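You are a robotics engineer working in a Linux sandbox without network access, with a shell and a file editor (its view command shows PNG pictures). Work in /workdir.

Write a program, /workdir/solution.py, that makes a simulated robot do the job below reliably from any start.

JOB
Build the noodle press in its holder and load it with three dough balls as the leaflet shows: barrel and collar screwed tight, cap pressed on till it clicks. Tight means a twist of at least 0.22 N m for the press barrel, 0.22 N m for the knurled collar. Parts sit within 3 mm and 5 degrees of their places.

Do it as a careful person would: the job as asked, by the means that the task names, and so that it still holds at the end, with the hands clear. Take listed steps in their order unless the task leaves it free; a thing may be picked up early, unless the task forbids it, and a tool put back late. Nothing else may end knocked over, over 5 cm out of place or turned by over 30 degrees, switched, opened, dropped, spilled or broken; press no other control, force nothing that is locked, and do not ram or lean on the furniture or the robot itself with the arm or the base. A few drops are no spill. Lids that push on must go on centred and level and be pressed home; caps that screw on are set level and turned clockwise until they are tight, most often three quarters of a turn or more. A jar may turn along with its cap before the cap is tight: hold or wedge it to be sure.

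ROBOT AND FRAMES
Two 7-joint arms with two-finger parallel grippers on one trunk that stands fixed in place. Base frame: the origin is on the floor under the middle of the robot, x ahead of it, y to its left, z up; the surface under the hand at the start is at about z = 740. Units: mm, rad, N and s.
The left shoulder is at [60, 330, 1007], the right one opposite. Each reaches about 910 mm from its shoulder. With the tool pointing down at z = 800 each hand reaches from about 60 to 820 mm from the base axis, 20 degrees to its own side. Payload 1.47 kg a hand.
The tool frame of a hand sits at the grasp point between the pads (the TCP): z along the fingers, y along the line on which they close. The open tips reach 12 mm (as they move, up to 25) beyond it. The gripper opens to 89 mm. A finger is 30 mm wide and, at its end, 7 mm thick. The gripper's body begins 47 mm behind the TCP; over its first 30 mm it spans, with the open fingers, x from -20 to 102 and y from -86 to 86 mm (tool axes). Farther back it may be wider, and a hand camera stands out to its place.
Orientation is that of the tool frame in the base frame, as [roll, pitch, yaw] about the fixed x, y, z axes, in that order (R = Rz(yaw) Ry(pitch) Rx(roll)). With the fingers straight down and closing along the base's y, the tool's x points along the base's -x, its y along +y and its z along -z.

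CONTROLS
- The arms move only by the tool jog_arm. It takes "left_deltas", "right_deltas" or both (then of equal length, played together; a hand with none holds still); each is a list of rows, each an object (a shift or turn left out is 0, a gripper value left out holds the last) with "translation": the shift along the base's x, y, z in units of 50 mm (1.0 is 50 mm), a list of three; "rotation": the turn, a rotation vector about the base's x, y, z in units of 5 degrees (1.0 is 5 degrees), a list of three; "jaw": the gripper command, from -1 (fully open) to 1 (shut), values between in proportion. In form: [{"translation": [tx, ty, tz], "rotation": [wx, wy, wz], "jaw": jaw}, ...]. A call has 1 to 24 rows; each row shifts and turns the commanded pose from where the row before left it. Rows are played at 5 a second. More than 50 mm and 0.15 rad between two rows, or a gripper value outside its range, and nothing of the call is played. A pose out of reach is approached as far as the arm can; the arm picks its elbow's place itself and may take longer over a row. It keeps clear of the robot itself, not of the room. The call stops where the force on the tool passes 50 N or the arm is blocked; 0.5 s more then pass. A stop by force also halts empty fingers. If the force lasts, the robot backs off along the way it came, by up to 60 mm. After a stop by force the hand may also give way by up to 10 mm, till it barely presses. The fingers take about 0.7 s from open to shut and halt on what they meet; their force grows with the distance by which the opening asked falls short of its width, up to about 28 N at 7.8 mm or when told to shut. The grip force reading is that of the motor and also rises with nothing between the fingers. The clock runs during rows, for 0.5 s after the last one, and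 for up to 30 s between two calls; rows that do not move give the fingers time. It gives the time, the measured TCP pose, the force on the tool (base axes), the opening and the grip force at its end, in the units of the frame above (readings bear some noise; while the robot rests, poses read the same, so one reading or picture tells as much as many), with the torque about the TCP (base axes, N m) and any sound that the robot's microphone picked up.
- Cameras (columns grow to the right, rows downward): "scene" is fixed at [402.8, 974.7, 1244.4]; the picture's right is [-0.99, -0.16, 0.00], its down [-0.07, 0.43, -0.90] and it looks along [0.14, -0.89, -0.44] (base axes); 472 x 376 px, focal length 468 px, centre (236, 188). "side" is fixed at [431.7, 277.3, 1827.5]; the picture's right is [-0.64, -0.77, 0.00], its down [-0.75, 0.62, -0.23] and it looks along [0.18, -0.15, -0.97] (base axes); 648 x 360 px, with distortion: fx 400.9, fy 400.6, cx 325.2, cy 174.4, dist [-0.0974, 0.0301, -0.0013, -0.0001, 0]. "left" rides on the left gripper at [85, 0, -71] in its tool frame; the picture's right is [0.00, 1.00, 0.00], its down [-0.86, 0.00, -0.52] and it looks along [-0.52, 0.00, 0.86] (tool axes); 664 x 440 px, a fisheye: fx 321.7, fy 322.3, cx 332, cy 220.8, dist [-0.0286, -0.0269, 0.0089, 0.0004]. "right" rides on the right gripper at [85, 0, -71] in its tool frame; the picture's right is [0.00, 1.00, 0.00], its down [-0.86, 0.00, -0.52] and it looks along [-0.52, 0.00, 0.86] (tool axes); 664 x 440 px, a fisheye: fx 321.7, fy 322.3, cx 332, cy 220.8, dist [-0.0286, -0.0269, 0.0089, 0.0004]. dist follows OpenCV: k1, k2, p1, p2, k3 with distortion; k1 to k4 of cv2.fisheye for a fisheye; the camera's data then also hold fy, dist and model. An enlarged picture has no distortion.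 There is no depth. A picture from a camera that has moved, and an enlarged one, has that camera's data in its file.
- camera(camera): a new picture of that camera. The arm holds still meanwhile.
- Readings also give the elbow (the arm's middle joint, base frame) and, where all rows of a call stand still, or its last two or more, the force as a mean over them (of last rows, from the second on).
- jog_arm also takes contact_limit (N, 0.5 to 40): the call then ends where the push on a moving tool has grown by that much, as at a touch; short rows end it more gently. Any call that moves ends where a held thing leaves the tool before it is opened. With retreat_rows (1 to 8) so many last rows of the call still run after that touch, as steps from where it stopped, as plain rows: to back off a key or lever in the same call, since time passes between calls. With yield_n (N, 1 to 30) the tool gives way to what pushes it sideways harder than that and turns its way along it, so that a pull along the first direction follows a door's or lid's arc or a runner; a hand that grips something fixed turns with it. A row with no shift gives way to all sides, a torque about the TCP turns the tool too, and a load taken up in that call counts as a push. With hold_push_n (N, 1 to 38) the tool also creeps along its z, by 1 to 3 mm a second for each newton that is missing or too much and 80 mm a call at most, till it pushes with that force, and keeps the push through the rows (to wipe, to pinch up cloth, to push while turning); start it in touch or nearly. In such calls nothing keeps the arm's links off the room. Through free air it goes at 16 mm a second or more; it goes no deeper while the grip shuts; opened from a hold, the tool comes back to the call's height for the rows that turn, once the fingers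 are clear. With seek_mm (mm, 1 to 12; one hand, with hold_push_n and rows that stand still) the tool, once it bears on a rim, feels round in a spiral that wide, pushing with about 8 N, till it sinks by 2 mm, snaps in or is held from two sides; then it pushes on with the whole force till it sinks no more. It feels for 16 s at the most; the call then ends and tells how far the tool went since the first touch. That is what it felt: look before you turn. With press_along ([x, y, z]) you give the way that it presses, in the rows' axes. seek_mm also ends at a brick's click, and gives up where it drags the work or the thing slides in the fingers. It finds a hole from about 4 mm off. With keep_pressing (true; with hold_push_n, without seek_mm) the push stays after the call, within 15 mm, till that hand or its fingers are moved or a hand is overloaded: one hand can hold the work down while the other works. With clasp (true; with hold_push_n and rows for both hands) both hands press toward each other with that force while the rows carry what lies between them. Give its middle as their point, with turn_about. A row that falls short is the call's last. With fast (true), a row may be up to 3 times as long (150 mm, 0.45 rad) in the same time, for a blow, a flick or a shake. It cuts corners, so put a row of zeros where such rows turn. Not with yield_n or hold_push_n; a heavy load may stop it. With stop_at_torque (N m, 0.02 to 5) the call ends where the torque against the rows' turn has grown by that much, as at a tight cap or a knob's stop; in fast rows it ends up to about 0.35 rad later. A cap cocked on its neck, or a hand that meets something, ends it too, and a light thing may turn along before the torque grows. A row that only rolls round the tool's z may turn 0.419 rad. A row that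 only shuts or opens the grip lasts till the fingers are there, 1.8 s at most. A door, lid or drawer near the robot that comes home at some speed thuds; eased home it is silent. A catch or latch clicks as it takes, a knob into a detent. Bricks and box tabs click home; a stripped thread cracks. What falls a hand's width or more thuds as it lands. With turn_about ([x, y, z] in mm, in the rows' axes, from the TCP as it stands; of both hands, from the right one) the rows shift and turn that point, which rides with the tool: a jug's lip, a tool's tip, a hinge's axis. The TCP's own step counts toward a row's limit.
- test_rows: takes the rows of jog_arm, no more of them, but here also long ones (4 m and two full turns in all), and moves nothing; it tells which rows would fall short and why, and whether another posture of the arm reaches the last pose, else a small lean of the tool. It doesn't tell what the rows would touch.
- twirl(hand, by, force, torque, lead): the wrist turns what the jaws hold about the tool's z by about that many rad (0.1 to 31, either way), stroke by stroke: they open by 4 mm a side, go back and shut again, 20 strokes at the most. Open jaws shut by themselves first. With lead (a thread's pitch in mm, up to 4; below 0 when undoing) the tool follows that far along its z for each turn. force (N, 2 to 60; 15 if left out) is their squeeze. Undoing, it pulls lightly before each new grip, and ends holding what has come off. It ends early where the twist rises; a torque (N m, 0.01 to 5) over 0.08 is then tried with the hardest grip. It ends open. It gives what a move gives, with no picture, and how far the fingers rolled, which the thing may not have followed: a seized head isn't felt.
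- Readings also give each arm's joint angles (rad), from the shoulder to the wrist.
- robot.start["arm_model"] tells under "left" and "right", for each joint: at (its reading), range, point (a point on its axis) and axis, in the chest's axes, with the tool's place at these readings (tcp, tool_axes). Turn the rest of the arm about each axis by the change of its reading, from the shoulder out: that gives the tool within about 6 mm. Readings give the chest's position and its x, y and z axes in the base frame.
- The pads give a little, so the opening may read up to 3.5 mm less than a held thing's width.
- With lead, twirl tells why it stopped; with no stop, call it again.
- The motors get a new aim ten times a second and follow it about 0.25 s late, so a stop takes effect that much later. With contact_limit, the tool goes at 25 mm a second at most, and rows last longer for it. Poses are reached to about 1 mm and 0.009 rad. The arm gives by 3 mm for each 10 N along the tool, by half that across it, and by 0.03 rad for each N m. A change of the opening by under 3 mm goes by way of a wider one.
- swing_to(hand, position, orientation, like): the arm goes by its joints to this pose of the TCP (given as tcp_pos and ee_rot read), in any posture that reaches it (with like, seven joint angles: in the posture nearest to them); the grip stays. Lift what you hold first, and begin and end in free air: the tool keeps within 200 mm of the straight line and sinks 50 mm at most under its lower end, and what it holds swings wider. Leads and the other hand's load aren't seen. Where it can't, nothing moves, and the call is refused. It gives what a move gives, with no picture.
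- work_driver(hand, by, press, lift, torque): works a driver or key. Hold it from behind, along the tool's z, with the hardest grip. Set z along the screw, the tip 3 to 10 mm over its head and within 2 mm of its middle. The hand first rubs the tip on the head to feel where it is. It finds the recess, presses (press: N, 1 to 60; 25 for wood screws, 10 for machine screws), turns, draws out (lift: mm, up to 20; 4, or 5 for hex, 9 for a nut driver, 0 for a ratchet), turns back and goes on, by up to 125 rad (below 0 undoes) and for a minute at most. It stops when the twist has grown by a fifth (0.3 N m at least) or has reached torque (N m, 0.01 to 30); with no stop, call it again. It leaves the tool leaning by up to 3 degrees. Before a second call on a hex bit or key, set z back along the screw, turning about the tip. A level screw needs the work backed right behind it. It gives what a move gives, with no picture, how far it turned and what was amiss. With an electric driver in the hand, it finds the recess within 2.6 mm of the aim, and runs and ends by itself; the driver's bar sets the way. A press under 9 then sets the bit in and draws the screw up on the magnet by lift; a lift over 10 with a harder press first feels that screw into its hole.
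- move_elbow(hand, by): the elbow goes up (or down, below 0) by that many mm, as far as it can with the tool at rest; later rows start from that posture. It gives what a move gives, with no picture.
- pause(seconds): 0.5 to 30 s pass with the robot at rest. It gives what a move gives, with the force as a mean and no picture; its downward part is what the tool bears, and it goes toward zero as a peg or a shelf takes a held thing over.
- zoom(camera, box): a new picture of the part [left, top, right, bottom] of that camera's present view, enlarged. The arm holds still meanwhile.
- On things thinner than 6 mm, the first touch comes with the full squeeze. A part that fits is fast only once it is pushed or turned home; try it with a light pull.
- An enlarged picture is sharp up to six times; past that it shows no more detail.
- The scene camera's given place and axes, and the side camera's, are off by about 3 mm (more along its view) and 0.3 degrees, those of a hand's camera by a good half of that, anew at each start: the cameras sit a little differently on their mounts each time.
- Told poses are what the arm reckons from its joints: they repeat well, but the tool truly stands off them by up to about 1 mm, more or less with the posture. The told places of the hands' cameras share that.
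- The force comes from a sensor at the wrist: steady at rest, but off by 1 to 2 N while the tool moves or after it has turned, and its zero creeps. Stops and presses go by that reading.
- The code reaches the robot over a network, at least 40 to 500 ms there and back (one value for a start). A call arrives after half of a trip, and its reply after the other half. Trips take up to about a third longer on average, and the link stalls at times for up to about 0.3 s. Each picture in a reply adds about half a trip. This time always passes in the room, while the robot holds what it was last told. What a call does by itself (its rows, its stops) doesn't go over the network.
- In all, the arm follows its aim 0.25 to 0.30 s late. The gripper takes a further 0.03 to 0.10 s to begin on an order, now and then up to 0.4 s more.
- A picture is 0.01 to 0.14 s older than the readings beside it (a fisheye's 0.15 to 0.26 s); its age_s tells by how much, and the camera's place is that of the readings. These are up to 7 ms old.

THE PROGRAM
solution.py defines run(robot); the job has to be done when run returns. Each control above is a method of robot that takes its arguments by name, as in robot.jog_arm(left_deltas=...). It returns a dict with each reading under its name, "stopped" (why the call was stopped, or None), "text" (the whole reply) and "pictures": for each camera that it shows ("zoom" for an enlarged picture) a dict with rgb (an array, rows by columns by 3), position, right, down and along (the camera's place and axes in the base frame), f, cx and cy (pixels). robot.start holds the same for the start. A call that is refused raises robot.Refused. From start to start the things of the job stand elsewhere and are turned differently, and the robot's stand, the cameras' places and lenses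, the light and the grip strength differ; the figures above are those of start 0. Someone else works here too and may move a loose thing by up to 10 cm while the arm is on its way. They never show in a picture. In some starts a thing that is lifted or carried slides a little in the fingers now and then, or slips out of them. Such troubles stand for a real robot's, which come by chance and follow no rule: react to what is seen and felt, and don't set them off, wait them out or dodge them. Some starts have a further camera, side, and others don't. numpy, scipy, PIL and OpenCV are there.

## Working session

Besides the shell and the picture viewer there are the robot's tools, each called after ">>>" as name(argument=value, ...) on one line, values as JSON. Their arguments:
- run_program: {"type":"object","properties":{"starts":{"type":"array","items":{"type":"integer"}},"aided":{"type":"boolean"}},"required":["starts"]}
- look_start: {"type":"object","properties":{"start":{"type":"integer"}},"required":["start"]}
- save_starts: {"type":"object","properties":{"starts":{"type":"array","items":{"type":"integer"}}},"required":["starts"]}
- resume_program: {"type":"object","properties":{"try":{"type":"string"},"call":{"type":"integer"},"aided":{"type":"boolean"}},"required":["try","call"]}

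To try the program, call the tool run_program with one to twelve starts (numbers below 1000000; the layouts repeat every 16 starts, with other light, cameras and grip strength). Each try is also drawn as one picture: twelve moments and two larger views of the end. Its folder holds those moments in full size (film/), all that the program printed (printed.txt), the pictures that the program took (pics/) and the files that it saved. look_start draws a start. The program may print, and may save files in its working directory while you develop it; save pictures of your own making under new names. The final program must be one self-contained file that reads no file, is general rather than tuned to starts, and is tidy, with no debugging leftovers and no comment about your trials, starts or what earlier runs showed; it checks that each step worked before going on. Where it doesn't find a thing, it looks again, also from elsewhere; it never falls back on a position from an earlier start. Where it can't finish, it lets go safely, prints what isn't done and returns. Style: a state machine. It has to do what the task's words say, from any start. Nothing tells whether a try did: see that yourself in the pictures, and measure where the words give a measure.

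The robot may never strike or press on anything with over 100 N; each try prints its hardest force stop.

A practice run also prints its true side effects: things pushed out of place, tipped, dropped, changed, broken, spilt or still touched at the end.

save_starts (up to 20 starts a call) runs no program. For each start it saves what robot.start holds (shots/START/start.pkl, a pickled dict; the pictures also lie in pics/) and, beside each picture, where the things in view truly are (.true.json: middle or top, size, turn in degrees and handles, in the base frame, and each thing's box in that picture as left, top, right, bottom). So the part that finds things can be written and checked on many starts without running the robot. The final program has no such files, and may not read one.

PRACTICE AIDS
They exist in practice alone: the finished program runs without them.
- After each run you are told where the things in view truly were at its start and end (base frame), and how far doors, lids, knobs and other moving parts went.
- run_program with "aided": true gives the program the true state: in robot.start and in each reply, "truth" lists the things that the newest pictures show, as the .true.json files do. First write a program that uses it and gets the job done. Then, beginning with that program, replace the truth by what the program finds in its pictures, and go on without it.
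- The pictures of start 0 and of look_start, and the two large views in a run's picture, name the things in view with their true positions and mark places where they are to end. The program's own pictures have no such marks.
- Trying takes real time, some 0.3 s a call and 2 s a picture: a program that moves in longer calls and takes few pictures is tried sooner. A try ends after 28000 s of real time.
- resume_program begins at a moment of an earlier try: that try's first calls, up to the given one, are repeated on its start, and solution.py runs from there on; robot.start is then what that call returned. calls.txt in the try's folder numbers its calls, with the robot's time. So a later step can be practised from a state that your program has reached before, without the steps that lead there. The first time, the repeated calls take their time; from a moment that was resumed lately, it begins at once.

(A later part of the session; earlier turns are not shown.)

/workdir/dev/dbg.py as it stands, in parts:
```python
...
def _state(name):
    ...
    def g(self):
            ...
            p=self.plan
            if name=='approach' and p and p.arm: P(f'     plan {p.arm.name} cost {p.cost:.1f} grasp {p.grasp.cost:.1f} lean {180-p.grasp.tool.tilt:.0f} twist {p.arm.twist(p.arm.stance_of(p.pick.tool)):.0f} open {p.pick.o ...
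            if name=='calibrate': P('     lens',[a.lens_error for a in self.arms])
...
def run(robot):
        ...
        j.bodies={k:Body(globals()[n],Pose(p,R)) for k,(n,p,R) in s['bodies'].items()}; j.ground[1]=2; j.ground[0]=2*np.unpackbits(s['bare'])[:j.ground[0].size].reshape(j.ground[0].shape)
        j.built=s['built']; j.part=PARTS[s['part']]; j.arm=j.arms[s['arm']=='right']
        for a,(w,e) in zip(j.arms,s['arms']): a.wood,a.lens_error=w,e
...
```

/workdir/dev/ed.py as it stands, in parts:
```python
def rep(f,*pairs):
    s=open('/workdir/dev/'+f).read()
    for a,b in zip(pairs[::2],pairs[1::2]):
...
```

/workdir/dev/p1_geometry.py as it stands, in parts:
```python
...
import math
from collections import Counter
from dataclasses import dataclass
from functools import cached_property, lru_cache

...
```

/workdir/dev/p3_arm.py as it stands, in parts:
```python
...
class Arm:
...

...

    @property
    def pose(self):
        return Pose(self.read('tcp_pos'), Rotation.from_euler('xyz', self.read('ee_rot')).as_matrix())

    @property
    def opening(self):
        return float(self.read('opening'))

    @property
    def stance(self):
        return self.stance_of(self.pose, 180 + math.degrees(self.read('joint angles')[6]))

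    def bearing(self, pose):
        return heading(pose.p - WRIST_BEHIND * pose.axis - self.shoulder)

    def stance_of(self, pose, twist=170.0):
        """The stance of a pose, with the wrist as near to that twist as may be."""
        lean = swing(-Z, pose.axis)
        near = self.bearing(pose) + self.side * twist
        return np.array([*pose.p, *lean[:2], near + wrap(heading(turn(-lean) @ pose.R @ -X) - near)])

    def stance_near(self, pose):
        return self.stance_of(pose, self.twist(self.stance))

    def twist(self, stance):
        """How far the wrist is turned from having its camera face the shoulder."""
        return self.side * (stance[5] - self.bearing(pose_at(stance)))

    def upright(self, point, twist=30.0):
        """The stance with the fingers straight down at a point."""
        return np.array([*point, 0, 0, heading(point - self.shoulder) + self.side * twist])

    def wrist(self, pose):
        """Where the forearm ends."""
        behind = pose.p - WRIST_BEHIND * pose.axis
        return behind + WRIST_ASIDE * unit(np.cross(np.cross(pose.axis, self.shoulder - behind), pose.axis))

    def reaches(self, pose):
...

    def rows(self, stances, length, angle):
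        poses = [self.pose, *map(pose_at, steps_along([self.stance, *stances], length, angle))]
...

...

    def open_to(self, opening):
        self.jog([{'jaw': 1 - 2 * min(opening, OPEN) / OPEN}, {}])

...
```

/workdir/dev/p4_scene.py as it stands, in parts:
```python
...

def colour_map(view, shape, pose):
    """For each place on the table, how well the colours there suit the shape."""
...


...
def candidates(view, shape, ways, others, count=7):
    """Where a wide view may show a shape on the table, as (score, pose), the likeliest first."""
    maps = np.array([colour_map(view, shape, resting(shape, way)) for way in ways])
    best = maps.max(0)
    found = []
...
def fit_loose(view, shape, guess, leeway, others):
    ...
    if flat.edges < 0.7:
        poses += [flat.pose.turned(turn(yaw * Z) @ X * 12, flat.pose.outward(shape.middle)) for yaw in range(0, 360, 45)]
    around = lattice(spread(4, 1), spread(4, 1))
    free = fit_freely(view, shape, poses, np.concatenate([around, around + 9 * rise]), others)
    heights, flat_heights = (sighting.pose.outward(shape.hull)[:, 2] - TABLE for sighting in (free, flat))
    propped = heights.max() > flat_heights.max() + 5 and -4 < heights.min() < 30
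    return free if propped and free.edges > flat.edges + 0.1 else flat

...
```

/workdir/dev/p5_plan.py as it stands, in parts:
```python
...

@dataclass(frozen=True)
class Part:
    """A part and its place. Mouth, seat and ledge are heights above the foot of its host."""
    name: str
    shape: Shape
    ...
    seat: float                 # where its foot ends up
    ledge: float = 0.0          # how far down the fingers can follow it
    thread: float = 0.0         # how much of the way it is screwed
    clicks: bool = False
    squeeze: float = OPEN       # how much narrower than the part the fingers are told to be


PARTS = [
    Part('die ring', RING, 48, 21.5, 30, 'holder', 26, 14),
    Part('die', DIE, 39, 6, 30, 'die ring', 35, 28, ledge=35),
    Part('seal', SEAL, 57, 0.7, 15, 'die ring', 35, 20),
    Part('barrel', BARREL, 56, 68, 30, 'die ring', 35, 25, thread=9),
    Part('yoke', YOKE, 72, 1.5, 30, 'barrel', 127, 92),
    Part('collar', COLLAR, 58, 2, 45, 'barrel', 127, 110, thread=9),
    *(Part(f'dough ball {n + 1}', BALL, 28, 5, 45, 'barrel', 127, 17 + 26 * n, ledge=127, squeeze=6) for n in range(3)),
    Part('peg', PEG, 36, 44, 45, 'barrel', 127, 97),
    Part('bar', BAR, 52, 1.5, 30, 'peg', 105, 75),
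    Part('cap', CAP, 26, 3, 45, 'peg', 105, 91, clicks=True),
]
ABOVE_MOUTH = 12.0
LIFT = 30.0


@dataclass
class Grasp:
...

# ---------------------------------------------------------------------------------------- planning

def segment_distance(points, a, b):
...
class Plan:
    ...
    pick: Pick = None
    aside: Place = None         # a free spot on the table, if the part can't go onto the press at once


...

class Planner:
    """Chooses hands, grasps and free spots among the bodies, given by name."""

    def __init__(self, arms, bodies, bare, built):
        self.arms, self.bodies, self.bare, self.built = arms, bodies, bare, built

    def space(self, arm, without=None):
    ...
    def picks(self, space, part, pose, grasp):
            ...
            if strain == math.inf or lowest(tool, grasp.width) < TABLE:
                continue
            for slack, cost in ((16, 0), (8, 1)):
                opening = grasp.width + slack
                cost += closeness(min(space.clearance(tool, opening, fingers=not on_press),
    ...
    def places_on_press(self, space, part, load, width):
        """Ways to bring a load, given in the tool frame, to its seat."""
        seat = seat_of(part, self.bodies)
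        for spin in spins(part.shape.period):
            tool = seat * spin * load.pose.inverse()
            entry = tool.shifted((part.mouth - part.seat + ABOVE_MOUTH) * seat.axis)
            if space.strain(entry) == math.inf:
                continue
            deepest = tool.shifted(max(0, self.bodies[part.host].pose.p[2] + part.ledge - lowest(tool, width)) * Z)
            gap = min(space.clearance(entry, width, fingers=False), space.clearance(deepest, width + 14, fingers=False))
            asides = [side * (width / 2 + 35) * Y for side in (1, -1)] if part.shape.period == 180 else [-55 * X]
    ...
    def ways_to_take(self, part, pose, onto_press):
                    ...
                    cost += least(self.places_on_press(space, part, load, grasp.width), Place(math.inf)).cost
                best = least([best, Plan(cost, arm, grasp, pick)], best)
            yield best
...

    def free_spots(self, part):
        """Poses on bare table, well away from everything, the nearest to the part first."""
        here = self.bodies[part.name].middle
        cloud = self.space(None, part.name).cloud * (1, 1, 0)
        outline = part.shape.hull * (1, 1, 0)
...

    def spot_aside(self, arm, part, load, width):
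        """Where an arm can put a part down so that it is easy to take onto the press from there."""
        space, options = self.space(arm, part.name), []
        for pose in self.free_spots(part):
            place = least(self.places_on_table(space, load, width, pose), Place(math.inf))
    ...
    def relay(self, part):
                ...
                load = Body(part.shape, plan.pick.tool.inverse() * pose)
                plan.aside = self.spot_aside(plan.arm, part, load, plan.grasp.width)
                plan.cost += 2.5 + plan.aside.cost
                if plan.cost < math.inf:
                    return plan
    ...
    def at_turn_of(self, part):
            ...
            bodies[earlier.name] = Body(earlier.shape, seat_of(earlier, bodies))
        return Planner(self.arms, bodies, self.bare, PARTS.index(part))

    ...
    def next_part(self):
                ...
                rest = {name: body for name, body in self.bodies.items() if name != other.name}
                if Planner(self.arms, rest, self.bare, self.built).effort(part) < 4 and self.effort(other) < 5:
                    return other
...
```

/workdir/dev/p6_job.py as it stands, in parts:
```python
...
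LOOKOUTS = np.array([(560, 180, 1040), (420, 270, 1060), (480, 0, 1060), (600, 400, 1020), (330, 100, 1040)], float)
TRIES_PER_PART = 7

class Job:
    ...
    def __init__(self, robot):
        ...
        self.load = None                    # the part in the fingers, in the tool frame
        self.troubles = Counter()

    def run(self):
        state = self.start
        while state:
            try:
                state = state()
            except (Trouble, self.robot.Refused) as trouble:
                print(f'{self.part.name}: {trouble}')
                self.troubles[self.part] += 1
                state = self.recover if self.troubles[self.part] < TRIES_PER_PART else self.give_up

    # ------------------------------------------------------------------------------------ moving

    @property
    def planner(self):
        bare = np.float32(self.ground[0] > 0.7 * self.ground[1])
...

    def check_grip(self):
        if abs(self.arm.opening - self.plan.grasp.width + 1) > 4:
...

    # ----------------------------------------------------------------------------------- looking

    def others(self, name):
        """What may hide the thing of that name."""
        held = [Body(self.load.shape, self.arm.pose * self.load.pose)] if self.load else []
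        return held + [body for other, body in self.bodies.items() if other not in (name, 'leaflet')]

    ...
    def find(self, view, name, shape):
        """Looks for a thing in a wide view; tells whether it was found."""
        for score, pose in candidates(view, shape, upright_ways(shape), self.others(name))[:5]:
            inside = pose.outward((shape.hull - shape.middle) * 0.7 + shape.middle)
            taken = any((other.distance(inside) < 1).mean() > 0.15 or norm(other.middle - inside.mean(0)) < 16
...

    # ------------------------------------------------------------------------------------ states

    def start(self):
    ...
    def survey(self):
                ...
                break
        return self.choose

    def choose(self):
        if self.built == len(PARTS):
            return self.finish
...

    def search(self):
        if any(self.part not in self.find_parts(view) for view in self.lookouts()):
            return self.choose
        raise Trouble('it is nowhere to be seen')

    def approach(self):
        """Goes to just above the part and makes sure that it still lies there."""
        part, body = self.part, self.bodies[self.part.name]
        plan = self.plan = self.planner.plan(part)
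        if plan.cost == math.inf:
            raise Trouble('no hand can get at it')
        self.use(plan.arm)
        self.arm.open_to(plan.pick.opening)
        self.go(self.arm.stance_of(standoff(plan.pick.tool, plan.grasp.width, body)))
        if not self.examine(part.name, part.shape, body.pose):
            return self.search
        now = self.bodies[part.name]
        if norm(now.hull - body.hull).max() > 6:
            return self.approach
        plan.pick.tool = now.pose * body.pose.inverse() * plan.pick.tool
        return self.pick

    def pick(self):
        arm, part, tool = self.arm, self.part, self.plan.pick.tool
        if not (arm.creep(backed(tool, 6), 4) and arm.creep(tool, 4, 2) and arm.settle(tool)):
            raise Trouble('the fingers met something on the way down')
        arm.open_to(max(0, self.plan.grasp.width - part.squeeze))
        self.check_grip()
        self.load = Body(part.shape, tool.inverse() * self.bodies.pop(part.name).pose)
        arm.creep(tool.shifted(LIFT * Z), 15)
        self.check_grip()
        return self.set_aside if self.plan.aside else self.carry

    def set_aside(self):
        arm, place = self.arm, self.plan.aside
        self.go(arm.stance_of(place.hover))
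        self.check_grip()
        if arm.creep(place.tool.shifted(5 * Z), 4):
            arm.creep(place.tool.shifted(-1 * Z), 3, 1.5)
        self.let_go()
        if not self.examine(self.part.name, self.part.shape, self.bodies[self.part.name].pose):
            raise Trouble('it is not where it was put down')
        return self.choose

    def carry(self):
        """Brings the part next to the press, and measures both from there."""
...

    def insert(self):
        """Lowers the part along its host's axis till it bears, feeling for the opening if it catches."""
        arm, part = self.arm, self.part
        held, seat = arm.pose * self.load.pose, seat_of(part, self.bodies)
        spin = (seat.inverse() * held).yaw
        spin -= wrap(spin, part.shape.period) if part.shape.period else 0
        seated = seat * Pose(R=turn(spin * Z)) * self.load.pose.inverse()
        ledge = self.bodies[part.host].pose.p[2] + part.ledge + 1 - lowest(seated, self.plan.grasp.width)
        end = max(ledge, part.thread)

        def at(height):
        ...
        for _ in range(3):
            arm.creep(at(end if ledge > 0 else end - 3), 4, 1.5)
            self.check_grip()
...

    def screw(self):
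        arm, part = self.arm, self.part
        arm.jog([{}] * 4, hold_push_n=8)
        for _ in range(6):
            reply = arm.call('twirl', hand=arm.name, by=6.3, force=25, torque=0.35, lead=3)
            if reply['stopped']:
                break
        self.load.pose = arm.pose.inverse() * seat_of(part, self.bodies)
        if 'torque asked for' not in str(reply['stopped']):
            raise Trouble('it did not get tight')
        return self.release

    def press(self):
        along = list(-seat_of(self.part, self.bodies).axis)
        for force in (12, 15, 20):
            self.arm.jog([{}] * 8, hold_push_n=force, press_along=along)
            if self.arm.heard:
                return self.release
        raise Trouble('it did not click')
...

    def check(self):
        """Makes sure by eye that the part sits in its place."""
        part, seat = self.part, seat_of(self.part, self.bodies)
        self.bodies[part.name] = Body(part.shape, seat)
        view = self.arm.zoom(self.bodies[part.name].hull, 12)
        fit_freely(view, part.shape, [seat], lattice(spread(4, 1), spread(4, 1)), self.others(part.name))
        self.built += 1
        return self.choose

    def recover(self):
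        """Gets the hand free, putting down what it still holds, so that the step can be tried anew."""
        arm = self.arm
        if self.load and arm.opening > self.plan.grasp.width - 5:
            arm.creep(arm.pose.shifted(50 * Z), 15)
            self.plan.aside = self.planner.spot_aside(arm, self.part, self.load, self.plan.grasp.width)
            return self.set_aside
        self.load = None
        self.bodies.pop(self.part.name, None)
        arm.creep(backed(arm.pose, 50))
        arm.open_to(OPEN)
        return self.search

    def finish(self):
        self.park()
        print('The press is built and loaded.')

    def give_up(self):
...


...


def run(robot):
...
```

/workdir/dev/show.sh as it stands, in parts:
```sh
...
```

```bash
cd /workdir/dev && rm -f x1.py && cat > /tmp/e.py <<'E'
import sys; sys.path.insert(0,'/workdir/dev')
from ed import *
rep('p1_geometry.py','from collections import Counter\n','from collections import Counter\nfrom contextlib import suppress\n')
rep('p3_arm.py',
'''    def rows(self, stances''','''    def eased(self, pose):
        """The pose, with the wrist leaning toward the shoulder as far as it takes to reach it."""
        outward = unit(np.cross(pose.p - self.shoulder, Z))
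        return next(filter(self.reaches, (pose.turned(lean * outward, pose.p) for lean in range(45))), pose)

    def rows(self, stances''',
'''    def open_to(self, opening):''','''    def withdraw(self, goal):
        """Goes slowly out from among things."""
        if not self.creep(self.eased(goal), 12):
            raise Trouble(f'the {self.name} hand caught on something as it drew back')

    def open_to(self, opening):''')
rep('p4_scene.py',
'''def colour_map(''','''def lying_ways(shape):
    return [turn(yaw * Z) @ turn(90 * Y) for yaw in range(0, 360, 15) if shape.height > 20 and shape is not BALL]


def colour_map(''',
'''    maps = np.array([colour_map(view, shape, resting(shape, way)) for way in ways])
''','''    if not ways:
        return []
    maps = np.array([colour_map(view, shape, resting(shape, way)) for way in ways])
''',
'''        poses += [flat.pose.turned(turn(yaw * Z) @ X * 12, flat.pose.outward(shape.middle)) for yaw in range(0, 360, 45)]
''','''        poses += [guess.turned(turn(yaw * Z) @ X * 12, middle) for yaw in range(0, 360, 45)]
''',
'''    heights, flat_heights = (sighting.pose.outward(shape.hull)[:, 2] - TABLE for sighting in (free, flat))
    propped = heights.max() > flat_heights.max() + 5 and -4 < heights.min() < 30
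''','''    hull = free.pose.outward(shape.hull)
    borne = -4 < hull[:, 2].min() - TABLE < 20 or any(abs(other.distance(hull, 9).min()) < 6 for other in others)
    propped = borne and hull[:, 2].max() > flat.pose.outward(shape.hull)[:, 2].max() + 5
''')
rep('p5_plan.py',
'''    ledge: float = 0.0          # how far down the fingers can follow it
''','''    ledge: float = 0.0          # how far down the fingers can follow it
    drop: float = 0.0           # how far it may fall from the fingers into its seat
    drag: float = 0.0           # how far the next part will turn it clockwise
''')
between('p5_plan.py','PARTS = [','ABOVE_MOUTH','''PARTS = [
    Part('die ring', RING, 48, 21.5, 45, 'holder', 26, 14, ledge=25, drop=5),
    Part('die', DIE, 39, 6, 30, 'die ring', 35, 28, ledge=36, drop=5.5),
    Part('seal', SEAL, 57, 0.7, 15, 'die ring', 35, 20, ledge=20, drop=5),
    Part('barrel', BARREL, 56, 68, 45, 'die ring', 35, 25, thread=9),
    Part('yoke', YOKE, 72, 1.5, 30, 'barrel', 127, 92, drag=2.5),
    Part('collar', COLLAR, 58, 2, 45, 'barrel', 127, 110, ledge=110.5, thread=9),
    *(Part(f'dough ball {n + 1}', BALL, 28, 5, 45, 'barrel', 127, 17 + 26 * n, ledge=128, drop=125 - 26 * n, squeeze=6)
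      for n in range(3)),
    Part('peg', PEG, 36, 44, 45, 'barrel', 127, 97, ledge=128, drop=8),
    Part('bar', BAR, 52, 1.5, 30, 'peg', 105, 75),
    Part('cap', CAP, 26, 3, 45, 'peg', 105, 91, ledge=92, clicks=True),
]
''')
rep('p5_plan.py',
'''# ---------------------------------------------------------------------------------------- planning
''','''def fall(part, load):
    """How far above its seat a held part is when the fingers come down to the ledge."""
    return part.ledge - part.seat - lowest(load.pose.inverse(), part.width)


def well_held(part, load):
    """Whether a part can go onto the press the way it sits in the fingers."""
    in_line = norm(load.pose.inverse().p[:2]) < 3.5 and load.pose.tilt > 177.5
    return fall(part, load) <= part.drop and (in_line or not part.thread)


# ---------------------------------------------------------------------------------------- planning
''',
'''            deepest = tool.shifted(max(0, self.bodies[part.host].pose.p[2] + part.ledge - lowest(tool, width)) * Z)
''','''            deepest = tool.shifted(max(0, fall(part, load)) * Z)
''',
'''    aside: Place = None         # a free spot on the table, if the part can't go onto the press at once
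''','''    aside: bool = False         # whether the part goes to a free spot on the table, not onto the press
''',
'''    def __init__(self, arms, bodies, bare, built):
        self.arms, self.bodies, self.bare, self.built = arms, bodies, bare, built
''','''    arms: list
    bodies: dict
    bare: np.ndarray            # a map over GROUND of where the table is known to be bare
    built: int
    misses: list                # tool poses at which a pick has failed
''',
'''class Planner:
    """Chooses hands, grasps and free spots among the bodies, given by name."""

''','''@dataclass
class Planner:
    """Chooses hands, grasps and free spots among the bodies, given by name."""
''',
'''                continue
            for slack, cost in''','''                continue
            strain += sum(2 for miss in self.misses if norm(miss.p - tool.p) < 9 and abs(miss.R[:, 1] @ tool.R[:, 1]) > 0.9)
            for slack, cost in''',
'''Plan(cost, arm, grasp, pick)]''','''Plan(cost, arm, grasp, pick, not onto_press)]''',
'''    def free_spots(self, part):
        """Poses on bare table, well away from everything, the nearest to the part first."""
        here = self.bodies[part.name].middle
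''','''    def free_spots(self, part, here):
        """Poses on bare table, well away from everything, the nearest first."""
''',
'''    def spot_aside(self, arm, part, load, width):''','''    def spot_aside(self, arm, part, load, width, here):''',
'''self.free_spots(part):''','''self.free_spots(part, here):''',
'''                plan.aside = self.spot_aside(plan.arm, part, load, plan.grasp.width)
                plan.cost += 2.5 + plan.aside.cost
''','''                plan.cost += 2.5 + self.spot_aside(plan.arm, part, load, plan.grasp.width, pose.p).cost
''',
'''        return Planner(self.arms, bodies, self.bare, PARTS.index(part))''','''        return replace(self, bodies=bodies, built=PARTS.index(part))''',
'''Planner(self.arms, rest, self.bare, self.built).effort''','''replace(self, bodies=rest).effort''')
rep('p1_geometry.py','import dataclass\n','import dataclass, replace\n')

rep('p6_job.py','TRIES_PER_PART = 7','TROUBLES_PER_PART, STEPS_PER_PART = 9, 90',
'''        self.troubles = Counter()
''','''        self.snags = 0                      # how often things have gone wrong since it was picked up
        self.misses = []
        self.surveyed = False
''')
between('p6_job.py','    def run(self):','    # -----','''    def run(self):
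        state, steps, troubles = self.start, Counter(), Counter()
        while state:
            steps[self.part] += 1
            if steps[self.part] > STEPS_PER_PART or troubles[self.part] > TROUBLES_PER_PART:
                state = self.give_up
            try:
                state = state()
            except (Trouble, self.robot.Refused) as trouble:
                print(f'{self.part.name}: {trouble}')
                troubles[self.part] += 1
                state = self.recover

''')
rep('p6_job.py','bare, self.built)','bare, self.built, self.misses)')
between('p6_job.py','    def check_grip','    # -----','''    @property
    def held(self):
        return Body(self.load.shape, self.arm.pose * self.load.pose)

    def check_grip(self):
        if not -6 < self.arm.opening - self.plan.grasp.width < 6:
            raise Trouble(f'it is not properly between the fingers, which are {self.arm.opening:.0f} mm apart')

    def hover_over(self, plan, body):
        """Brings a hand to where it sees the body that it is to take."""
        if plan.cost == math.inf:
            raise Trouble('no hand can get at it')
        self.plan = plan
        self.use(plan.arm)
        self.arm.open_to(plan.pick.opening)
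        self.go(self.arm.stance_of(standoff(plan.pick.tool, plan.grasp.width, body)))

    def take_hold(self):
        arm, part, tool = self.arm, self.part, self.plan.pick.tool
        self.misses.append(tool)
        if not (arm.creep(backed(tool, 6), 4) and arm.creep(tool, 4, 2) and arm.settle(tool)):
            raise Trouble('the fingers met something on the way down')
        arm.open_to(max(0, self.plan.grasp.width - part.squeeze))
        self.check_grip()
        self.misses.pop()
        self.load, self.snags = Body(part.shape, tool.inverse() * self.bodies.pop(part.name).pose), 0

    def let_go(self):
        """Opens the fingers and draws the hand back till it sees the part."""
        arm, width = self.arm, self.plan.grasp.width
        body = self.bodies[self.part.name] = self.held
        self.load = None
        arm.open_to(width + 14)
        arm.withdraw(backed(standoff(arm.pose, width, body), -40))
        self.go(arm.stance_near(arm.eased(standoff(arm.pose, width, body))))

''')
rep('p6_job.py','''        held = [Body(self.load.shape, self.arm.pose * self.load.pose)] if self.load else []
''','''        held = [self.held] if self.load else []
''',
'''        for score, pose in candidates(view, shape, upright_ways(shape), self.others(name))[:5]:
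''','''        found = candidates(view, shape, upright_ways(shape), self.others(name))
        if self.surveyed:
            found += candidates(view, shape, lying_ways(shape), self.others(name))
        for score, pose in sorted(found, key=lambda candidate: -candidate[0])[:5]:
''',
'''                break
        return self.choose

    def choose''','''                break
        self.surveyed = True
        return self.choose

    def choose''',
'''    # ------------------------------------------------------------------------------------ states
''','''    def sight_seated(self):
        """Measures where the part sits on the press. Gives its pose from its seat, or None if it isn't seen."""
        part, seat = self.part, seat_of(self.part, self.bodies)
        poses = leanings(self.bodies['barrel'].pose, seat) if part.shape is PEG else yawed(part.shape, seat, 12)
        view = self.arm.zoom(seat.outward(part.shape.hull), 12)
        sighting = fit_freely(view, part.shape, poses, lattice(spread(5, 1), spread(5, 1)), self.others(part.name))
        return seat.inverse() * sighting.pose if sighting.edges > 0.55 else None

    def top_ball(self):
        """Looks straight down into the barrel. Gives the ball that lies uppermost there, if any."""
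        arm, barrel = self.arm, self.bodies['barrel']
        stance = arm.upright(barrel.pose.outward((BARREL.height + 135) * Z), 170)
        stance[:3] -= pose_at(stance).R @ arm.lens.pose.p
        self.go(stance)
        view = arm.zoom(barrel.pose.outward([BARREL.height * Z]), 24)
        edges = {part: fit_level(view, BALL, seat_of(part, self.bodies), 7, [barrel]).edges
                 for part in PARTS if part.shape is BALL}
        return max(edges, key=edges.get) if max(edges.values()) > 0.5 else None

    # ------------------------------------------------------------------------------------ states
''')
between('p6_job.py','    def approach','    def insert','''    def approach(self):
        """Goes to just above the part and makes sure that it still lies there."""
        part, body = self.part, self.bodies[self.part.name]
        self.hover_over(self.planner.plan(part), body)
        if not self.examine(part.name, part.shape, body.pose):
            return self.search
        now = self.bodies[part.name]
        if norm(now.hull - body.hull).max() > 6:
            return self.approach
        self.plan.pick.tool = now.pose * body.pose.inverse() * self.plan.pick.tool
        return self.pick

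    def pick(self):
        self.take_hold()
        self.arm.withdraw(self.arm.pose.shifted(LIFT * Z))
        self.check_grip()
        return self.set_aside if self.plan.aside else self.carry

    def set_aside(self):
        """Stands the part on a free spot of the table."""
        arm, self.plan.aside = self.arm, True
        place = self.planner.spot_aside(arm, self.part, self.load, self.plan.grasp.width, self.held.middle)
        if place.cost == math.inf:
            raise Trouble('there is no free spot for it')
        self.go(arm.stance_of(place.hover))
        self.check_grip()
        if arm.creep(place.tool.shifted(10 * Z), 4):
            arm.creep(place.tool.shifted(-10 * Z), 3, 1.5)
        self.let_go()
        if not self.examine(self.part.name, self.part.shape, self.bodies[self.part.name].pose):
            raise Trouble('it is not where it was put down')
        return self.choose

    def carry(self):
        """Brings the part next to the press, and measures both from there."""
        planner, load = self.planner, self.load
        places = planner.places_on_press(planner.space(self.arm), self.part, load, self.plan.grasp.width)
        self.place = least(places, Place(math.inf))
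        if self.place.cost == math.inf or not well_held(self.part, load):
            return self.set_aside
        self.go(self.arm.stance_of(self.place.hover))
        self.check_grip()
        self.sight_load()
        if norm(self.load.hull - load.hull).max() > 7 or not well_held(self.part, self.load):
            return self.carry
        self.sight_host()
        return self.insert

''')
rep('p6_job.py',
'''        held, seat = arm.pose * self.load.pose, seat_of(part, self.bodies)
        spin = (seat.inverse() * held).yaw
        spin -= wrap(spin, part.shape.period) if part.shape.period else 0
''','''        seat = seat_of(part, self.bodies)
        spin = (seat.inverse() * self.held.pose).yaw
        spin -= wrap(spin - part.drag, part.shape.period) if part.shape.period else 0
''',
'''        ledge = self.bodies[part.host].pose.p[2] + part.ledge + 1 - lowest(seated, self.plan.grasp.width)
        end = max(ledge, part.thread)
''','''        end = max(fall(part, self.load), part.thread)
''',
'''at(end if ledge > 0 else end - 3)''','''at(end if end > part.thread + 1 else end - 3)''')
between('p6_job.py','    def screw','    def press','''    def screw(self):
        """Turns the part down its thread till it is tight. If it jams on the way, it is taken off again."""
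        arm, part = self.arm, self.part
        arm.jog([{}] * 4, hold_push_n=8)
        start, stop = arm.pose.p[2], None
        while not stop and start - arm.pose.p[2] < part.thread + 3:
            stop = arm.call('twirl', hand=arm.name, by=2 * math.pi, force=25, torque=TIGHT, lead=PITCH)['stopped']
        if start - arm.pose.p[2] < part.thread - 4:
            arm.call('twirl', hand=arm.name, by=-6 * math.pi, force=40, lead=-PITCH)
            arm.open_to(0)
            raise Trouble('it jammed in its thread')
        if 'torque asked for' not in str(stop):
            self.load = Body(part.shape, arm.pose.inverse() * seat_of(part, self.bodies).shifted(part.thread * Z))
            self.let_go()
            raise Trouble('it did not get tight')
        return self.release

''')
between('p6_job.py','    def check(self)','def leanings','''    def check(self):
        """Makes sure by eye that the part sits in its place."""
        part = self.part
        if part.shape is BALL:
            seated = self.top_ball() is part
        else:
            off = self.sight_seated()
            seated = off and norm(off.p[:2]) < 7 and -5 < off.p[2] < 6 and off.tilt < 7.5
        if not seated:
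            raise Trouble('it is not seen in its place')
        self.bodies[part.name] = Body(part.shape, seat_of(part, self.bodies))
        self.built += 1
        return self.square if part.shape in (COLLAR, CAP) else self.choose

    def square(self):
        """Turns a cross piece back if the part that went on over it has dragged it askew."""
        part = self.part = PARTS[self.built - 2]
        for _ in range(2):
            off = self.sight_seated()
            skew = wrap(off.yaw, 180) if off else 0
            if abs(skew) < 2.5:
                break
            pose = seat_of(part, self.bodies) * Pose(R=turn(skew * Z))
            self.hover_over(self.planner.delivery(part, pose), self.bodies[PARTS[self.built - 1].name])
            arm = self.arm
            above = arm.pose
            if arm.creep(self.plan.pick.tool, 3, 2):
                arm.open_to(part.width - 4)
                arm.jog([{'rotation': list(-skew * pose.axis / 5 / 12)}] * 12, stop_at_torque=0.1)
                arm.open_to(self.plan.pick.opening)
            arm.withdraw(above)
        return self.choose

    def recover(self):
        """Gets the hand free, so that the step can be tried anew."""
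        arm, part = self.arm, self.part
        if not self.surveyed:
            return self.start
        over_press = norm((arm.pose.p - self.bodies['holder'].middle)[:2]) < 45
        if self.load and arm.opening > self.plan.grasp.width - 5:
            self.snags += 1
            clear = self.bodies[part.host].pose.p[2] + part.mouth if over_press else TABLE
            arm.withdraw(arm.pose.shifted(max(0, clear + 20 - self.held.hull[:, 2].min()) * Z))
            return self.set_aside if self.plan.aside or self.snags > 1 else self.carry
        if self.load:
            self.let_go()
            if over_press and part.drop and not self.plan.aside:
                return self.check
        elif self.plan and lowest(arm.pose, arm.opening) < TABLE + 260:
            arm.open_to(max(arm.opening + 4, self.plan.pick.opening))
            arm.withdraw(backed(arm.pose, 70))
        return self.choose if PARTS.index(part) < self.built else self.search

    def finish(self):
        self.park()
        print('The press is built and loaded.')

    def give_up(self):
        """Puts down what the hand holds, gets it clear and tells what is left."""
        for step in (self.recover, self.set_aside, self.lay_down, self.park):
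            with suppress(Trouble, self.robot.Refused):
                if self.load or step in (self.recover, self.park):
                    step()
        print('Not done:', ', '.join(part.name for part in PARTS[self.built:]) or 'getting the hands clear')


''')
rep('p6_job.py','''    def search(self):
        if any(''','''    def search(self):
        """Looks for the part where it was last, and then all over the table."""
        last = self.bodies.pop(self.part.name, None)
        if last and self.examine(self.part.name, last.shape, last.pose):
            return self.choose
        if any(''',
'''    # ----------------------------------------------------------------------------------- looking
''','''    def lay_down(self):
        """Lowers the load onto whatever is under it."""
        self.arm.creep(self.arm.pose.shifted((TABLE - lowest(self.arm.pose, self.arm.opening, self.load)) * Z), 3, 2)
        self.let_go()

    # ----------------------------------------------------------------------------------- looking
''')
rep('p5_plan.py','LIFT = 30.0\n','LIFT = 30.0\nPITCH = 3.0                     # of both threads\nTIGHT = 0.35                    # N m\n')
rep('dbg.py',"p.aside.tool.p if p.aside else ''","'aside' if p.aside else ''","j.built=s['built'];","j.built=s['built']; j.surveyed=True;")
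E
python3 /tmp/e.py && ./build.sh dbg.py
```

```text
(no output)
```

>>> run_program(starts=[0,4,5,6], aided=true)

```text
start 0: the program ran to its end; ended at 1144 s after 468 calls; force stops 0; side effects: none; picture: runs/021_start0/film.png
truly, at the start (base frame, mm): six-sided die ring middle [510.0, 435.0, 757.0], turned 161.0 degrees; seven-hole die middle [494.0, 349.0, 747.0], turned -22.0 degrees; rubber seal middle [610.0, 256.0, 742.0], turned 73.0 degrees; dark handle yoke middle [779.0, 342.0, 749.0], turned -95.0 degrees; stiff dough ball middle [498.0, 205.0, 754.0], turned 47.0 degrees; stiff dough ball middle [658.0, -8.0, 754.0], turned -22.0 degrees; stiff dough ball middle [624.0, -241.0, 754.0], turned 53.0 degrees; plunger peg middle [581.0, 16.0, 792.0], turned 62.0 degrees; pale plunger bar middle [764.0, -105.0, 748.0], turned -93.0 degrees; press barrel middle [512.0, 76.0, 803.0], turned 90.0 degrees; knurled collar middle [675.0, -115.0, 747.0], turned -86.0 degrees; plunger cap middle [466.0, -20.0, 750.0], turned -102.0 degrees
truly, at the end (base frame, mm): six-sided die ring middle [645.0, 120.0, 771.0], turned 89.0 degrees; seven-hole die middle [645.0, 120.0, 789.0], turned 19.0 degrees; rubber seal middle [645.0, 119.0, 776.0], turned 146.0 degrees; dark handle yoke middle [645.0, 119.0, 880.0], turned -92.0 degrees; stiff dough ball middle [650.0, 120.0, 810.0], turned 48.0 degrees; stiff dough ball middle [641.0, 119.0, 836.0], turned -165.0 degrees; stiff dough ball middle [649.0, 122.0, 862.0], turned 158.0 degrees; plunger peg middle [644.0, 118.0, 928.0], turned 162.0 degrees; pale plunger bar middle [642.0, 117.0, 959.0], turned -90.0 degrees; press barrel middle [645.0, 120.0, 842.0], turned 79.0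 degrees; knurled collar middle [645.0, 120.0, 896.0], turned -45.0 degrees; plunger cap middle [642.0, 116.0, 978.0], turned -17.0 degrees
yoke: it stuck 26 mm above its place
collar: the right arm stopped on its way: stopped in row 11 (right hand): the held thing left the tool; the commanded pose is now the measured one
collar: the left hand caught on something as it drew back
bar: it stuck 3 mm above its place
The press is built and loaded.

start 4: the program ran to its end; ended at 1020 s after 469 calls; force stops 0; side effects: none; picture: runs/021_start4/film.png
truly, at the start (base frame, mm): six-sided die ring middle [423.0, 229.0, 757.0], turned 78.0 degrees; seven-hole die middle [509.0, 292.0, 747.0], turned 159.0 degrees; rubber seal middle [641.0, 358.0, 748.0], turned 91.0 degrees; dark handle yoke middle [764.0, 310.0, 749.0], turned -91.0 degrees; stiff dough ball middle [540.0, -281.0, 754.0], turned -26.0 degrees; stiff dough ball middle [487.0, 32.0, 754.0], turned -16.0 degrees; stiff dough ball middle [732.0, -71.0, 754.0], turned 52.0 degrees; plunger peg middle [527.0, 88.0, 792.0], turned 178.0 degrees; pale plunger bar middle [798.0, -155.0, 748.0], turned -88.0 degrees; press barrel middle [672.0, 248.0, 803.0], turned 117.0 degrees; knurled collar middle [688.0, -246.0, 747.0], turned 105.0 degrees; plunger cap middle [725.0, 88.0, 750.0], turned 37.0 degrees
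truly, at the end (base frame, mm): six-sided die ring middle [645.0, 70.0, 771.0], turned 91.0 degrees; seven-hole die middle [646.0, 70.0, 789.0], turned 115.0 degrees; rubber seal middle [645.0, 70.0, 776.0], turned 29.0 degrees; dark handle yoke middle [646.0, 70.0, 880.0], turned -88.0 degrees; stiff dough ball middle [649.0, 73.0, 836.0], turned -64.0 degrees; stiff dough ball middle [642.0, 67.0, 862.0], turned -83.0 degrees; stiff dough ball middle [641.0, 68.0, 810.0], turned 8.0 degrees; plunger peg middle [647.0, 72.0, 928.0], turned -91.0 degrees; pale plunger bar middle [648.0, 74.0, 959.0], turned -90.0 degrees; press barrel middle [645.0, 70.0, 842.0], turned 121.0 degrees; knurled collar middle [645.0, 70.0, 896.0], turned 110.0 degrees; plunger cap middle [649.0, 75.0, 978.0], turned 144.0 degrees
die: it is not seen in its place
seal: it is not properly between the fingers, which are 0 mm apart
collar: the right arm stopped on its way: stopped in row 11 (right hand): the held thing left the tool; the commanded pose is now the measured one
The press is built and loaded.

start 5: the program ran to its end; ended at 975 s after 550 calls; force stops 0; side effects: none; picture: runs/021_start5/film.png
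truly, at the start (base frame, mm): six-sided die ring middle [473.0, 233.0, 757.0], turned -69.0 degrees; seven-hole die middle [461.0, 123.0, 747.0], turned 60.0 degrees; rubber seal middle [632.0, 270.0, 749.0], turned 75.0 degrees; dark handle yoke middle [735.0, 204.0, 749.0], turned -93.0 degrees; stiff dough ball middle [521.0, -266.0, 762.0], turned 48.0 degrees; stiff dough ball middle [592.0, -173.0, 754.0], turned -79.0 degrees; stiff dough ball middle [672.0, -318.0, 754.0], turned 88.0 degrees; plunger peg middle [525.0, -28.0, 792.0], turned 146.0 degrees; pale plunger bar middle [738.0, -185.0, 748.0], turned -87.0 degrees; press barrel middle [576.0, 121.0, 803.0], turned -129.0 degrees; knurled collar middle [426.0, -27.0, 747.0], turned 38.0 degrees; plunger cap middle [589.0, -353.0, 750.0], turned 114.0 degrees
truly, at the end (base frame, mm): six-sided die ring middle [458.0, 369.0, 757.0], turned 99.0 degrees; seven-hole die middle [461.0, 123.0, 747.0], turned 60.0 degrees; rubber seal middle [632.0, 270.0, 749.0], turned 75.0 degrees; dark handle yoke middle [735.0, 204.0, 749.0], turned -93.0 degrees; stiff dough ball middle [521.0, -266.0, 762.0], turned 48.0 degrees; stiff dough ball middle [592.0, -173.0, 754.0], turned -79.0 degrees; stiff dough ball middle [672.0, -318.0, 754.0], turned 88.0 degrees; plunger peg middle [525.0, -28.0, 792.0], turned 146.0 degrees; pale plunger bar middle [738.0, -185.0, 748.0], turned -87.0 degrees; press barrel middle [576.0, 121.0, 803.0], turned -129.0 degrees; knurled collar middle [426.0, -27.0, 747.0], turned 38.0 degrees; plunger cap middle [589.0, -353.0, 750.0], turned 114.0 degrees
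die ring: the left arm stopped on its way: stopped in row 10 (left hand): the held thing left the tool; the commanded pose is now the measured one
die ring: it is nowhere to be seen
die ring: no hand can get at it
die ring: no hand can get at it
die ring: it is nowhere to be seen
die ring: it is nowhere to be seen
die ring: it is nowhere to be seen
die ring: it is nowhere to be seen
die ring: no hand can get at it
die ring: it is nowhere to be seen
Not done: die ring, die, seal, barrel, yoke, collar, dough ball 1, dough ball 2, dough ball 3, peg, bar, cap

start 6: the program ran to its end; ended at 902 s after 593 calls; force stops 0; side effects: none; picture: runs/021_start6/film.png
truly, at the start (base frame, mm): six-sided die ring middle [536.0, 211.0, 757.0], turned 171.0 degrees; seven-hole die middle [454.0, 367.0, 747.0], turned 46.0 degrees; rubber seal middle [625.0, 366.0, 742.0], turned 89.0 degrees; dark handle yoke middle [787.0, 358.0, 749.0], turned -92.0 degrees; stiff dough ball middle [708.0, 277.0, 754.0], turned 23.0 degrees; stiff dough ball middle [680.0, -244.0, 754.0], turned 137.0 degrees; stiff dough ball middle [522.0, -6.0, 754.0], turned -61.0 degrees; plunger peg middle [685.0, -157.0, 792.0], turned 61.0 degrees; pale plunger bar middle [792.0, -32.0, 748.0], turned 80.0 degrees; press barrel middle [628.0, 282.0, 803.0], turned -75.0 degrees; knurled collar middle [436.0, -104.0, 747.0], turned 156.0 degrees; plunger cap middle [673.0, -50.0, 750.0], turned 7.0 degrees
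truly, at the end (base frame, mm): six-sided die ring middle [645.0, 120.0, 771.0], turned -150.0 degrees; seven-hole die middle [646.0, 119.0, 789.0], turned 110.0 degrees; rubber seal middle [625.0, 366.0, 742.0], turned 89.0 degrees; dark handle yoke middle [787.0, 358.0, 749.0], turned -92.0 degrees; stiff dough ball middle [708.0, 277.0, 754.0], turned 23.0 degrees; stiff dough ball middle [680.0, -244.0, 754.0], turned 137.0 degrees; stiff dough ball middle [522.0, -6.0, 754.0], turned -61.0 degrees; plunger peg middle [685.0, -157.0, 792.0], turned 61.0 degrees; pale plunger bar middle [792.0, -32.0, 748.0], turned 80.0 degrees; press barrel middle [628.0, 282.0, 803.0], turned -75.0 degrees; knurled collar middle [436.0, -104.0, 747.0], turned 156.0 degrees; plunger cap middle [673.0, -50.0, 750.0], turned 7.0 degrees
die: the left hand caught on something as it drew back
die: the left arm stopped on its way: stopped in row 18 (left hand): the held thing left the tool; the commanded pose is now the measured one
die: it is not seen in its place
die: no hand can get at it
die: it is nowhere to be seen
die: it is nowhere to be seen
die: it is nowhere to be seen
die: it is nowhere to be seen
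die: it is nowhere to be seen
die: it is nowhere to be seen
Not done: die, seal, barrel, yoke, collar, dough ball 1, dough ball 2, dough ball 3, peg, bar, cap
```

```bash
cd /workdir/dev && sed -i "s/| cut -c1/| sed 's\/; the commanded pose is now the measured one\/\/;s\/ tool went since the first touch\/\/;s\/it sank and bears again.*\/sank\/' | cut -c1/" show.sh; ./show.sh 021_start5 "choose" 200 | head -34; echo; ./show.sh 021_start6 "approach die$" 200 | head -40
```

```text
[62 t=110 cpu=23] approach die ring
#24 loose RING [472.7 233.2 757.5] tilt 0.0 yaw 50.7 e 0.82 c 0.89 err [-0.3  0.2  0.5] tt 0 yaw -69.0
plan left cost 0.4 grasp 0.0 lean 0 twist 169 open 64 
74 {} [465.4, 207.7, 937.0] F [-0.6, -0.5, 0.9] w 0.0 heard: thud stopped in row 10 (left hand): the held thing left the tool
TROUBLE the left arm stopped on its way: stopped in row 10 (left hand): the held thing left the tool
load [ 0.0  0.0 44.4] w 0.0 twist 149
[74 t=134 cpu=24] recover die ring
[77 t=139 cpu=24] search die ring
#25 loose RING [398.6 262.2 757.5] tilt 0.0 yaw 25.7 e 0.02 c 0.00 err [ -59.4 -106.8    0.5] tt 180 yaw 99.0
#26 loose RING [457.7 374.7 757.5] tilt 0.0 yaw -2.7 e 0.17 c 0.97 err [-0.3  5.7  0.5] tt 180 yaw 99.0
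#27 loose RING [431.0 -13.4 757.5] tilt 0.0 yaw 44.8 e 0.30 c 0.40 err [ -27.0 -382.4    0.5] tt 180 yaw 99.0
#28 loose RING [459.2 366.6 775.0] tilt 94.4 yaw -119.0 e 0.30 c 0.81 err [ 1.2 -2.4 18.0] tt 180 yaw 99.0
#29 loose RING [468.7 364.8 768.0] tilt 90.0 yaw -173.1 e 0.14 c 0.89 err [10.7 -4.2 11.0] tt 180 yaw 99.0
#30 loose RING [458.6 374.4 757.5] tilt 0.0 yaw 39.6 e 0.19 c 1.00 err [0.6 5.4 0.5] tt 180 yaw 99.0
#31 loose RING [619.9 100.5 768.0] tilt 90.0 yaw 172.5 e 0.40 c 1.00 err [ 161.9 -268.5   11.0] tt 180 yaw 99.0
#32 loose RING [461.9 369.1 768.0] tilt 90.0 yaw -15.9 e 0.15 c 0.77 err [ 3.9  0.1 11.0] tt 180 yaw 99.0
#33 loose RING [462.0 372.0 757.5] tilt 0.0 yaw 39.2 e 0.22 c 1.00 err [4.0 3.0 0.5] tt 180 yaw 99.0
#34 loose RING [419.0 -10.8 757.5] tilt 0.0 yaw 27.3 e 0.28 c 0.52 err [ -39.0 -379.8    0.5] tt 180 yaw 99.0
#35 loose RING [664.5  87.7 768.0] tilt 90.0 yaw 60.0 e 0.00 c 0.00 err [ 206.5 -281.3   11.0] tt 180 yaw 99.0
#36 loose RING [427.9 -32.2 757.5] tilt 0.0 yaw 32.5 e 0.33 c 0.48 err [ -30.1 -401.2    0.5] tt 180 yaw 99.0
#37 loose RING [612.5 242.4 757.5] tilt 0.0 yaw -2.7 e 0.45 c 1.00 err [ 154.5 -126.6    0.5] tt 180 yaw 99.0
#38 loose RING [643.4 227.0 768.0] tilt 90.0 yaw -120.0 e 0.00 c 0.00 err [ 185.4 -142.0   11.0] tt 180 yaw 99.0
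#39 loose RING [418.4 -35.9 757.5] tilt 0.0 yaw 59.9 e 0.21 c 0.64 err [ -39.6 -404.9    0.5] tt 180 yaw 99.0
#40 loose RING [654.6 240.7 768.0] tilt 90.0 yaw 159.9 e 0.31 c 0.20 err [ 196.6 -128.3   11.0] tt 180 yaw 99.0
#41 loose RING [458.6 378.0 757.5] tilt 0.0 yaw 40.0 e 0.21 c 0.97 err [0.6 9.0 0.5] tt 180 yaw 99.0
#42 loose RING [639.5 158.2 768.0] tilt 90.0 yaw -60.0 e 0.00 c 0.00 err [ 181.5 -210.8   11.0] tt 180 yaw 99.0
#43 loose RING [634.2 174.0 768.0] tilt 90.0 yaw 112.4 e 0.61 c 0.33 err [ 176.2 -195.0   11.0] tt 180 yaw 99.0
#44 loose RING [453.8 360.9 768.0] tilt 90.0 yaw 5.9 e 0.17 c 0.97 err [-4.2 -8.1 11.0] tt 180 yaw 99.0
#45 loose RING [461.1 376.3 757.5] tilt 0.0 yaw -8.3 e 0.19 c 0.98 err [3.1 7.3 0.5] tt 180 yaw 99.0
#46 loose RING [460.9 375.8 757.5] tilt 0.0 yaw -7.0 e 0.18 c 0.96 err [2.9 6.8 0.5] tt 180 yaw 99.0
#47 loose RING [419.6 -30.5 757.5] tilt 0.0 yaw -4.8 e 0.31 c 0.56 err [ -38.4 -399.5    0.5] tt 180 yaw 99.0
#48 loose RING [452.5 346.8 757.5] tilt 0.0 yaw 52.4 e 0.14 c 0.71 err [ -5.5 -22.2   0.5] tt 180 yaw 99.0
#49 loose RING [460.3 377.0 757.5] tilt 0.0 yaw 38.4 e 0.22 c 0.99 err [2.3 8.0 0.5] tt 180 yaw 99.0
#50 loose RING [897.7 634.7 768.0] tilt 90.0 yaw -39.6 e 0.55 c 0.67 err [439.7 265.7  11.0] tt 180 yaw 99.0

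[81 t=137 cpu=22] approach die
#32 loose DIE [ 741.4 -249.6  747.0] tilt 0.0 yaw 0.0 e 0.02 c 0.00 err [ 287.4 -616.6   -0.0] tt 0 yaw 46.0
plan right cost 1.2 grasp 0.6 lean 15 twist 220 open 55 
[86 t=152 cpu=23] search die
#33 loose DIE [ 798.3 -407.1  747.0] tilt 0.0 yaw 0.0 e 0.59 c 0.65 err [ 344.3 -774.1   -0.0] tt 0 yaw 46.0
#34 loose DIE [ 795.6 -404.8  747.0] tilt 0.0 yaw -0.0 e 0.56 c 0.73 err [ 341.6 -771.8   -0.0] tt 0 yaw 46.0
#35 loose DIE [ 796.1 -403.2  747.0] tilt 0.0 yaw -0.0 e 0.52 c 0.70 err [ 342.1 -770.2    0.0] tt 0 yaw 46.0
#36 loose DIE [ 800.1 -581.0  747.0] tilt 0.0 yaw -0.0 e 0.51 c 0.70 err [ 346.1 -948.0    0.0] tt 0 yaw 46.0
#37 loose DIE [ 798.0 -492.8  747.0] tilt 0.0 yaw 0.0 e 0.51 c 0.75 err [ 344.0 -859.8    0.0] tt 0 yaw 46.0
#38 loose DIE [ 975.1 -689.4  747.0] tilt 0.0 yaw -0.0 e 0.14 c 0.98 err [  521.1 -1056.4     0.0] tt 0 yaw 46.0
#39 loose DIE [ 890.0 -667.6  747.0] tilt 0.0 yaw 0.0 e 0.16 c 0.92 err [  436.0 -1034.6    -0.0] tt 0 yaw 46.0
#40 loose DIE [ 781.2 -395.5  761.5] tilt 7.9 yaw -0.3 e 0.52 c 0.74 err [ 327.2 -762.5   14.5] tt 0 yaw 46.0
#41 loose DIE [ 889.6 -443.4  747.0] tilt 0.0 yaw 0.0 e 0.21 c 0.96 err [ 435.6 -810.4   -0.0] tt 0 yaw 46.0
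#42 loose DIE [454.7 367.0 747.0] tilt 0.0 yaw 0.0 e 0.94 c 0.76 err [ 0.7  0.0 -0.0] tt 0 yaw 46.0
[105 t=179 cpu=30] approach die
#43 loose DIE [455.0 367.5 747.0] tilt 0.0 yaw 0.0 e 0.95 c 0.77 err [1.0 0.5 0.0] tt 0 yaw 46.0
plan left cost 0.2 grasp 0.0 lean 0 twist 100 open 55 
116 {'cl': 12} [454.7, 367.3, 799.1] F [0.1, -0.1, 0.2] w 0.0 stopped in row 6 (left hand): the held thing left the tool
TROUBLE the left hand caught on something as it drew back
[116 t=199 cpu=31] recover die
[119 t=203 cpu=31] search die
#44 loose DIE [454.4 371.7 747.0] tilt 0.0 yaw -0.2 e 0.25 c 0.91 err [-0.6  4.7 -0.0] tt 0 yaw 45.0
#45 loose DIE [455.6 367.3 747.0] tilt 0.0 yaw 0.0 e 0.95 c 0.80 err [ 0.6  0.3 -0.0] tt 0 yaw 45.0
[122 t=203 cpu=32] approach die
#46 loose DIE [455.8 367.2 747.0] tilt 0.0 yaw 0.0 e 0.95 c 0.77 err [0.8 0.2 0.0] tt 0 yaw 45.0
plan left cost 0.2 grasp 0.0 lean 0 twist 100 open 55 
134 {} [608.5, 159.6, 851.0] F [-0.9, -0.3, -0.6] w 0.0 heard: thud stopped in row 18 (left hand): the held thing left the tool
TROUBLE the left arm stopped on its way: stopped in row 18 (left hand): the held thing left the tool
load [-0.0 -0.0 30.0] w 0.0 twist 152
[134 t=226 cpu=33] recover die
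[137 t=230 cpu=33] search die
#47 loose DIE [566.3 193.6 747.0] tilt 0.0 yaw 29.9 e 0.08 c 0.06 err [28.3 11.6  0.0] tt 180 yaw 111.0
#48 loose DIE [538.5 181.7 747.0] tilt 0.0 yaw 0.0 e 0.94 c 0.72 err [ 0.5 -0.3 -0.0] tt 180 yaw 111.0
[140 t=230 cpu=34] approach die
#49 loose DIE [538.3 182.4 747.0] tilt 0.0 yaw 0.0 e 0.94 c 0.75 err [0.3 0.4 0.0] tt 180 yaw 111.0
plan left cost 0.3 grasp 0.0 lean 0 twist 152 open 55 
#50 refine DIE [607.8 157.4 816.2] tilt 0.5 yaw 0.2 e 0.90 c 0.69 err [ 0.8 -0.6  1.2] tt 180 yaw 111.0
#51 freely DIE [607.8 157.4 816.1] tilt 0.5 yaw 0.2 e 0.90 c 0.69 err [ 0.8 -0.6  1.1] tt 180 yaw 111.0
#52 level RING [646.0 119.2 771.5] tilt 0.0 yaw 90.0 e 0.81 c 0.69 err [ 1.0 -0.8  0.5] tt 0 yaw -150.0
load [-0.1 -0.2 30.0] w 38.5 twist 153
```

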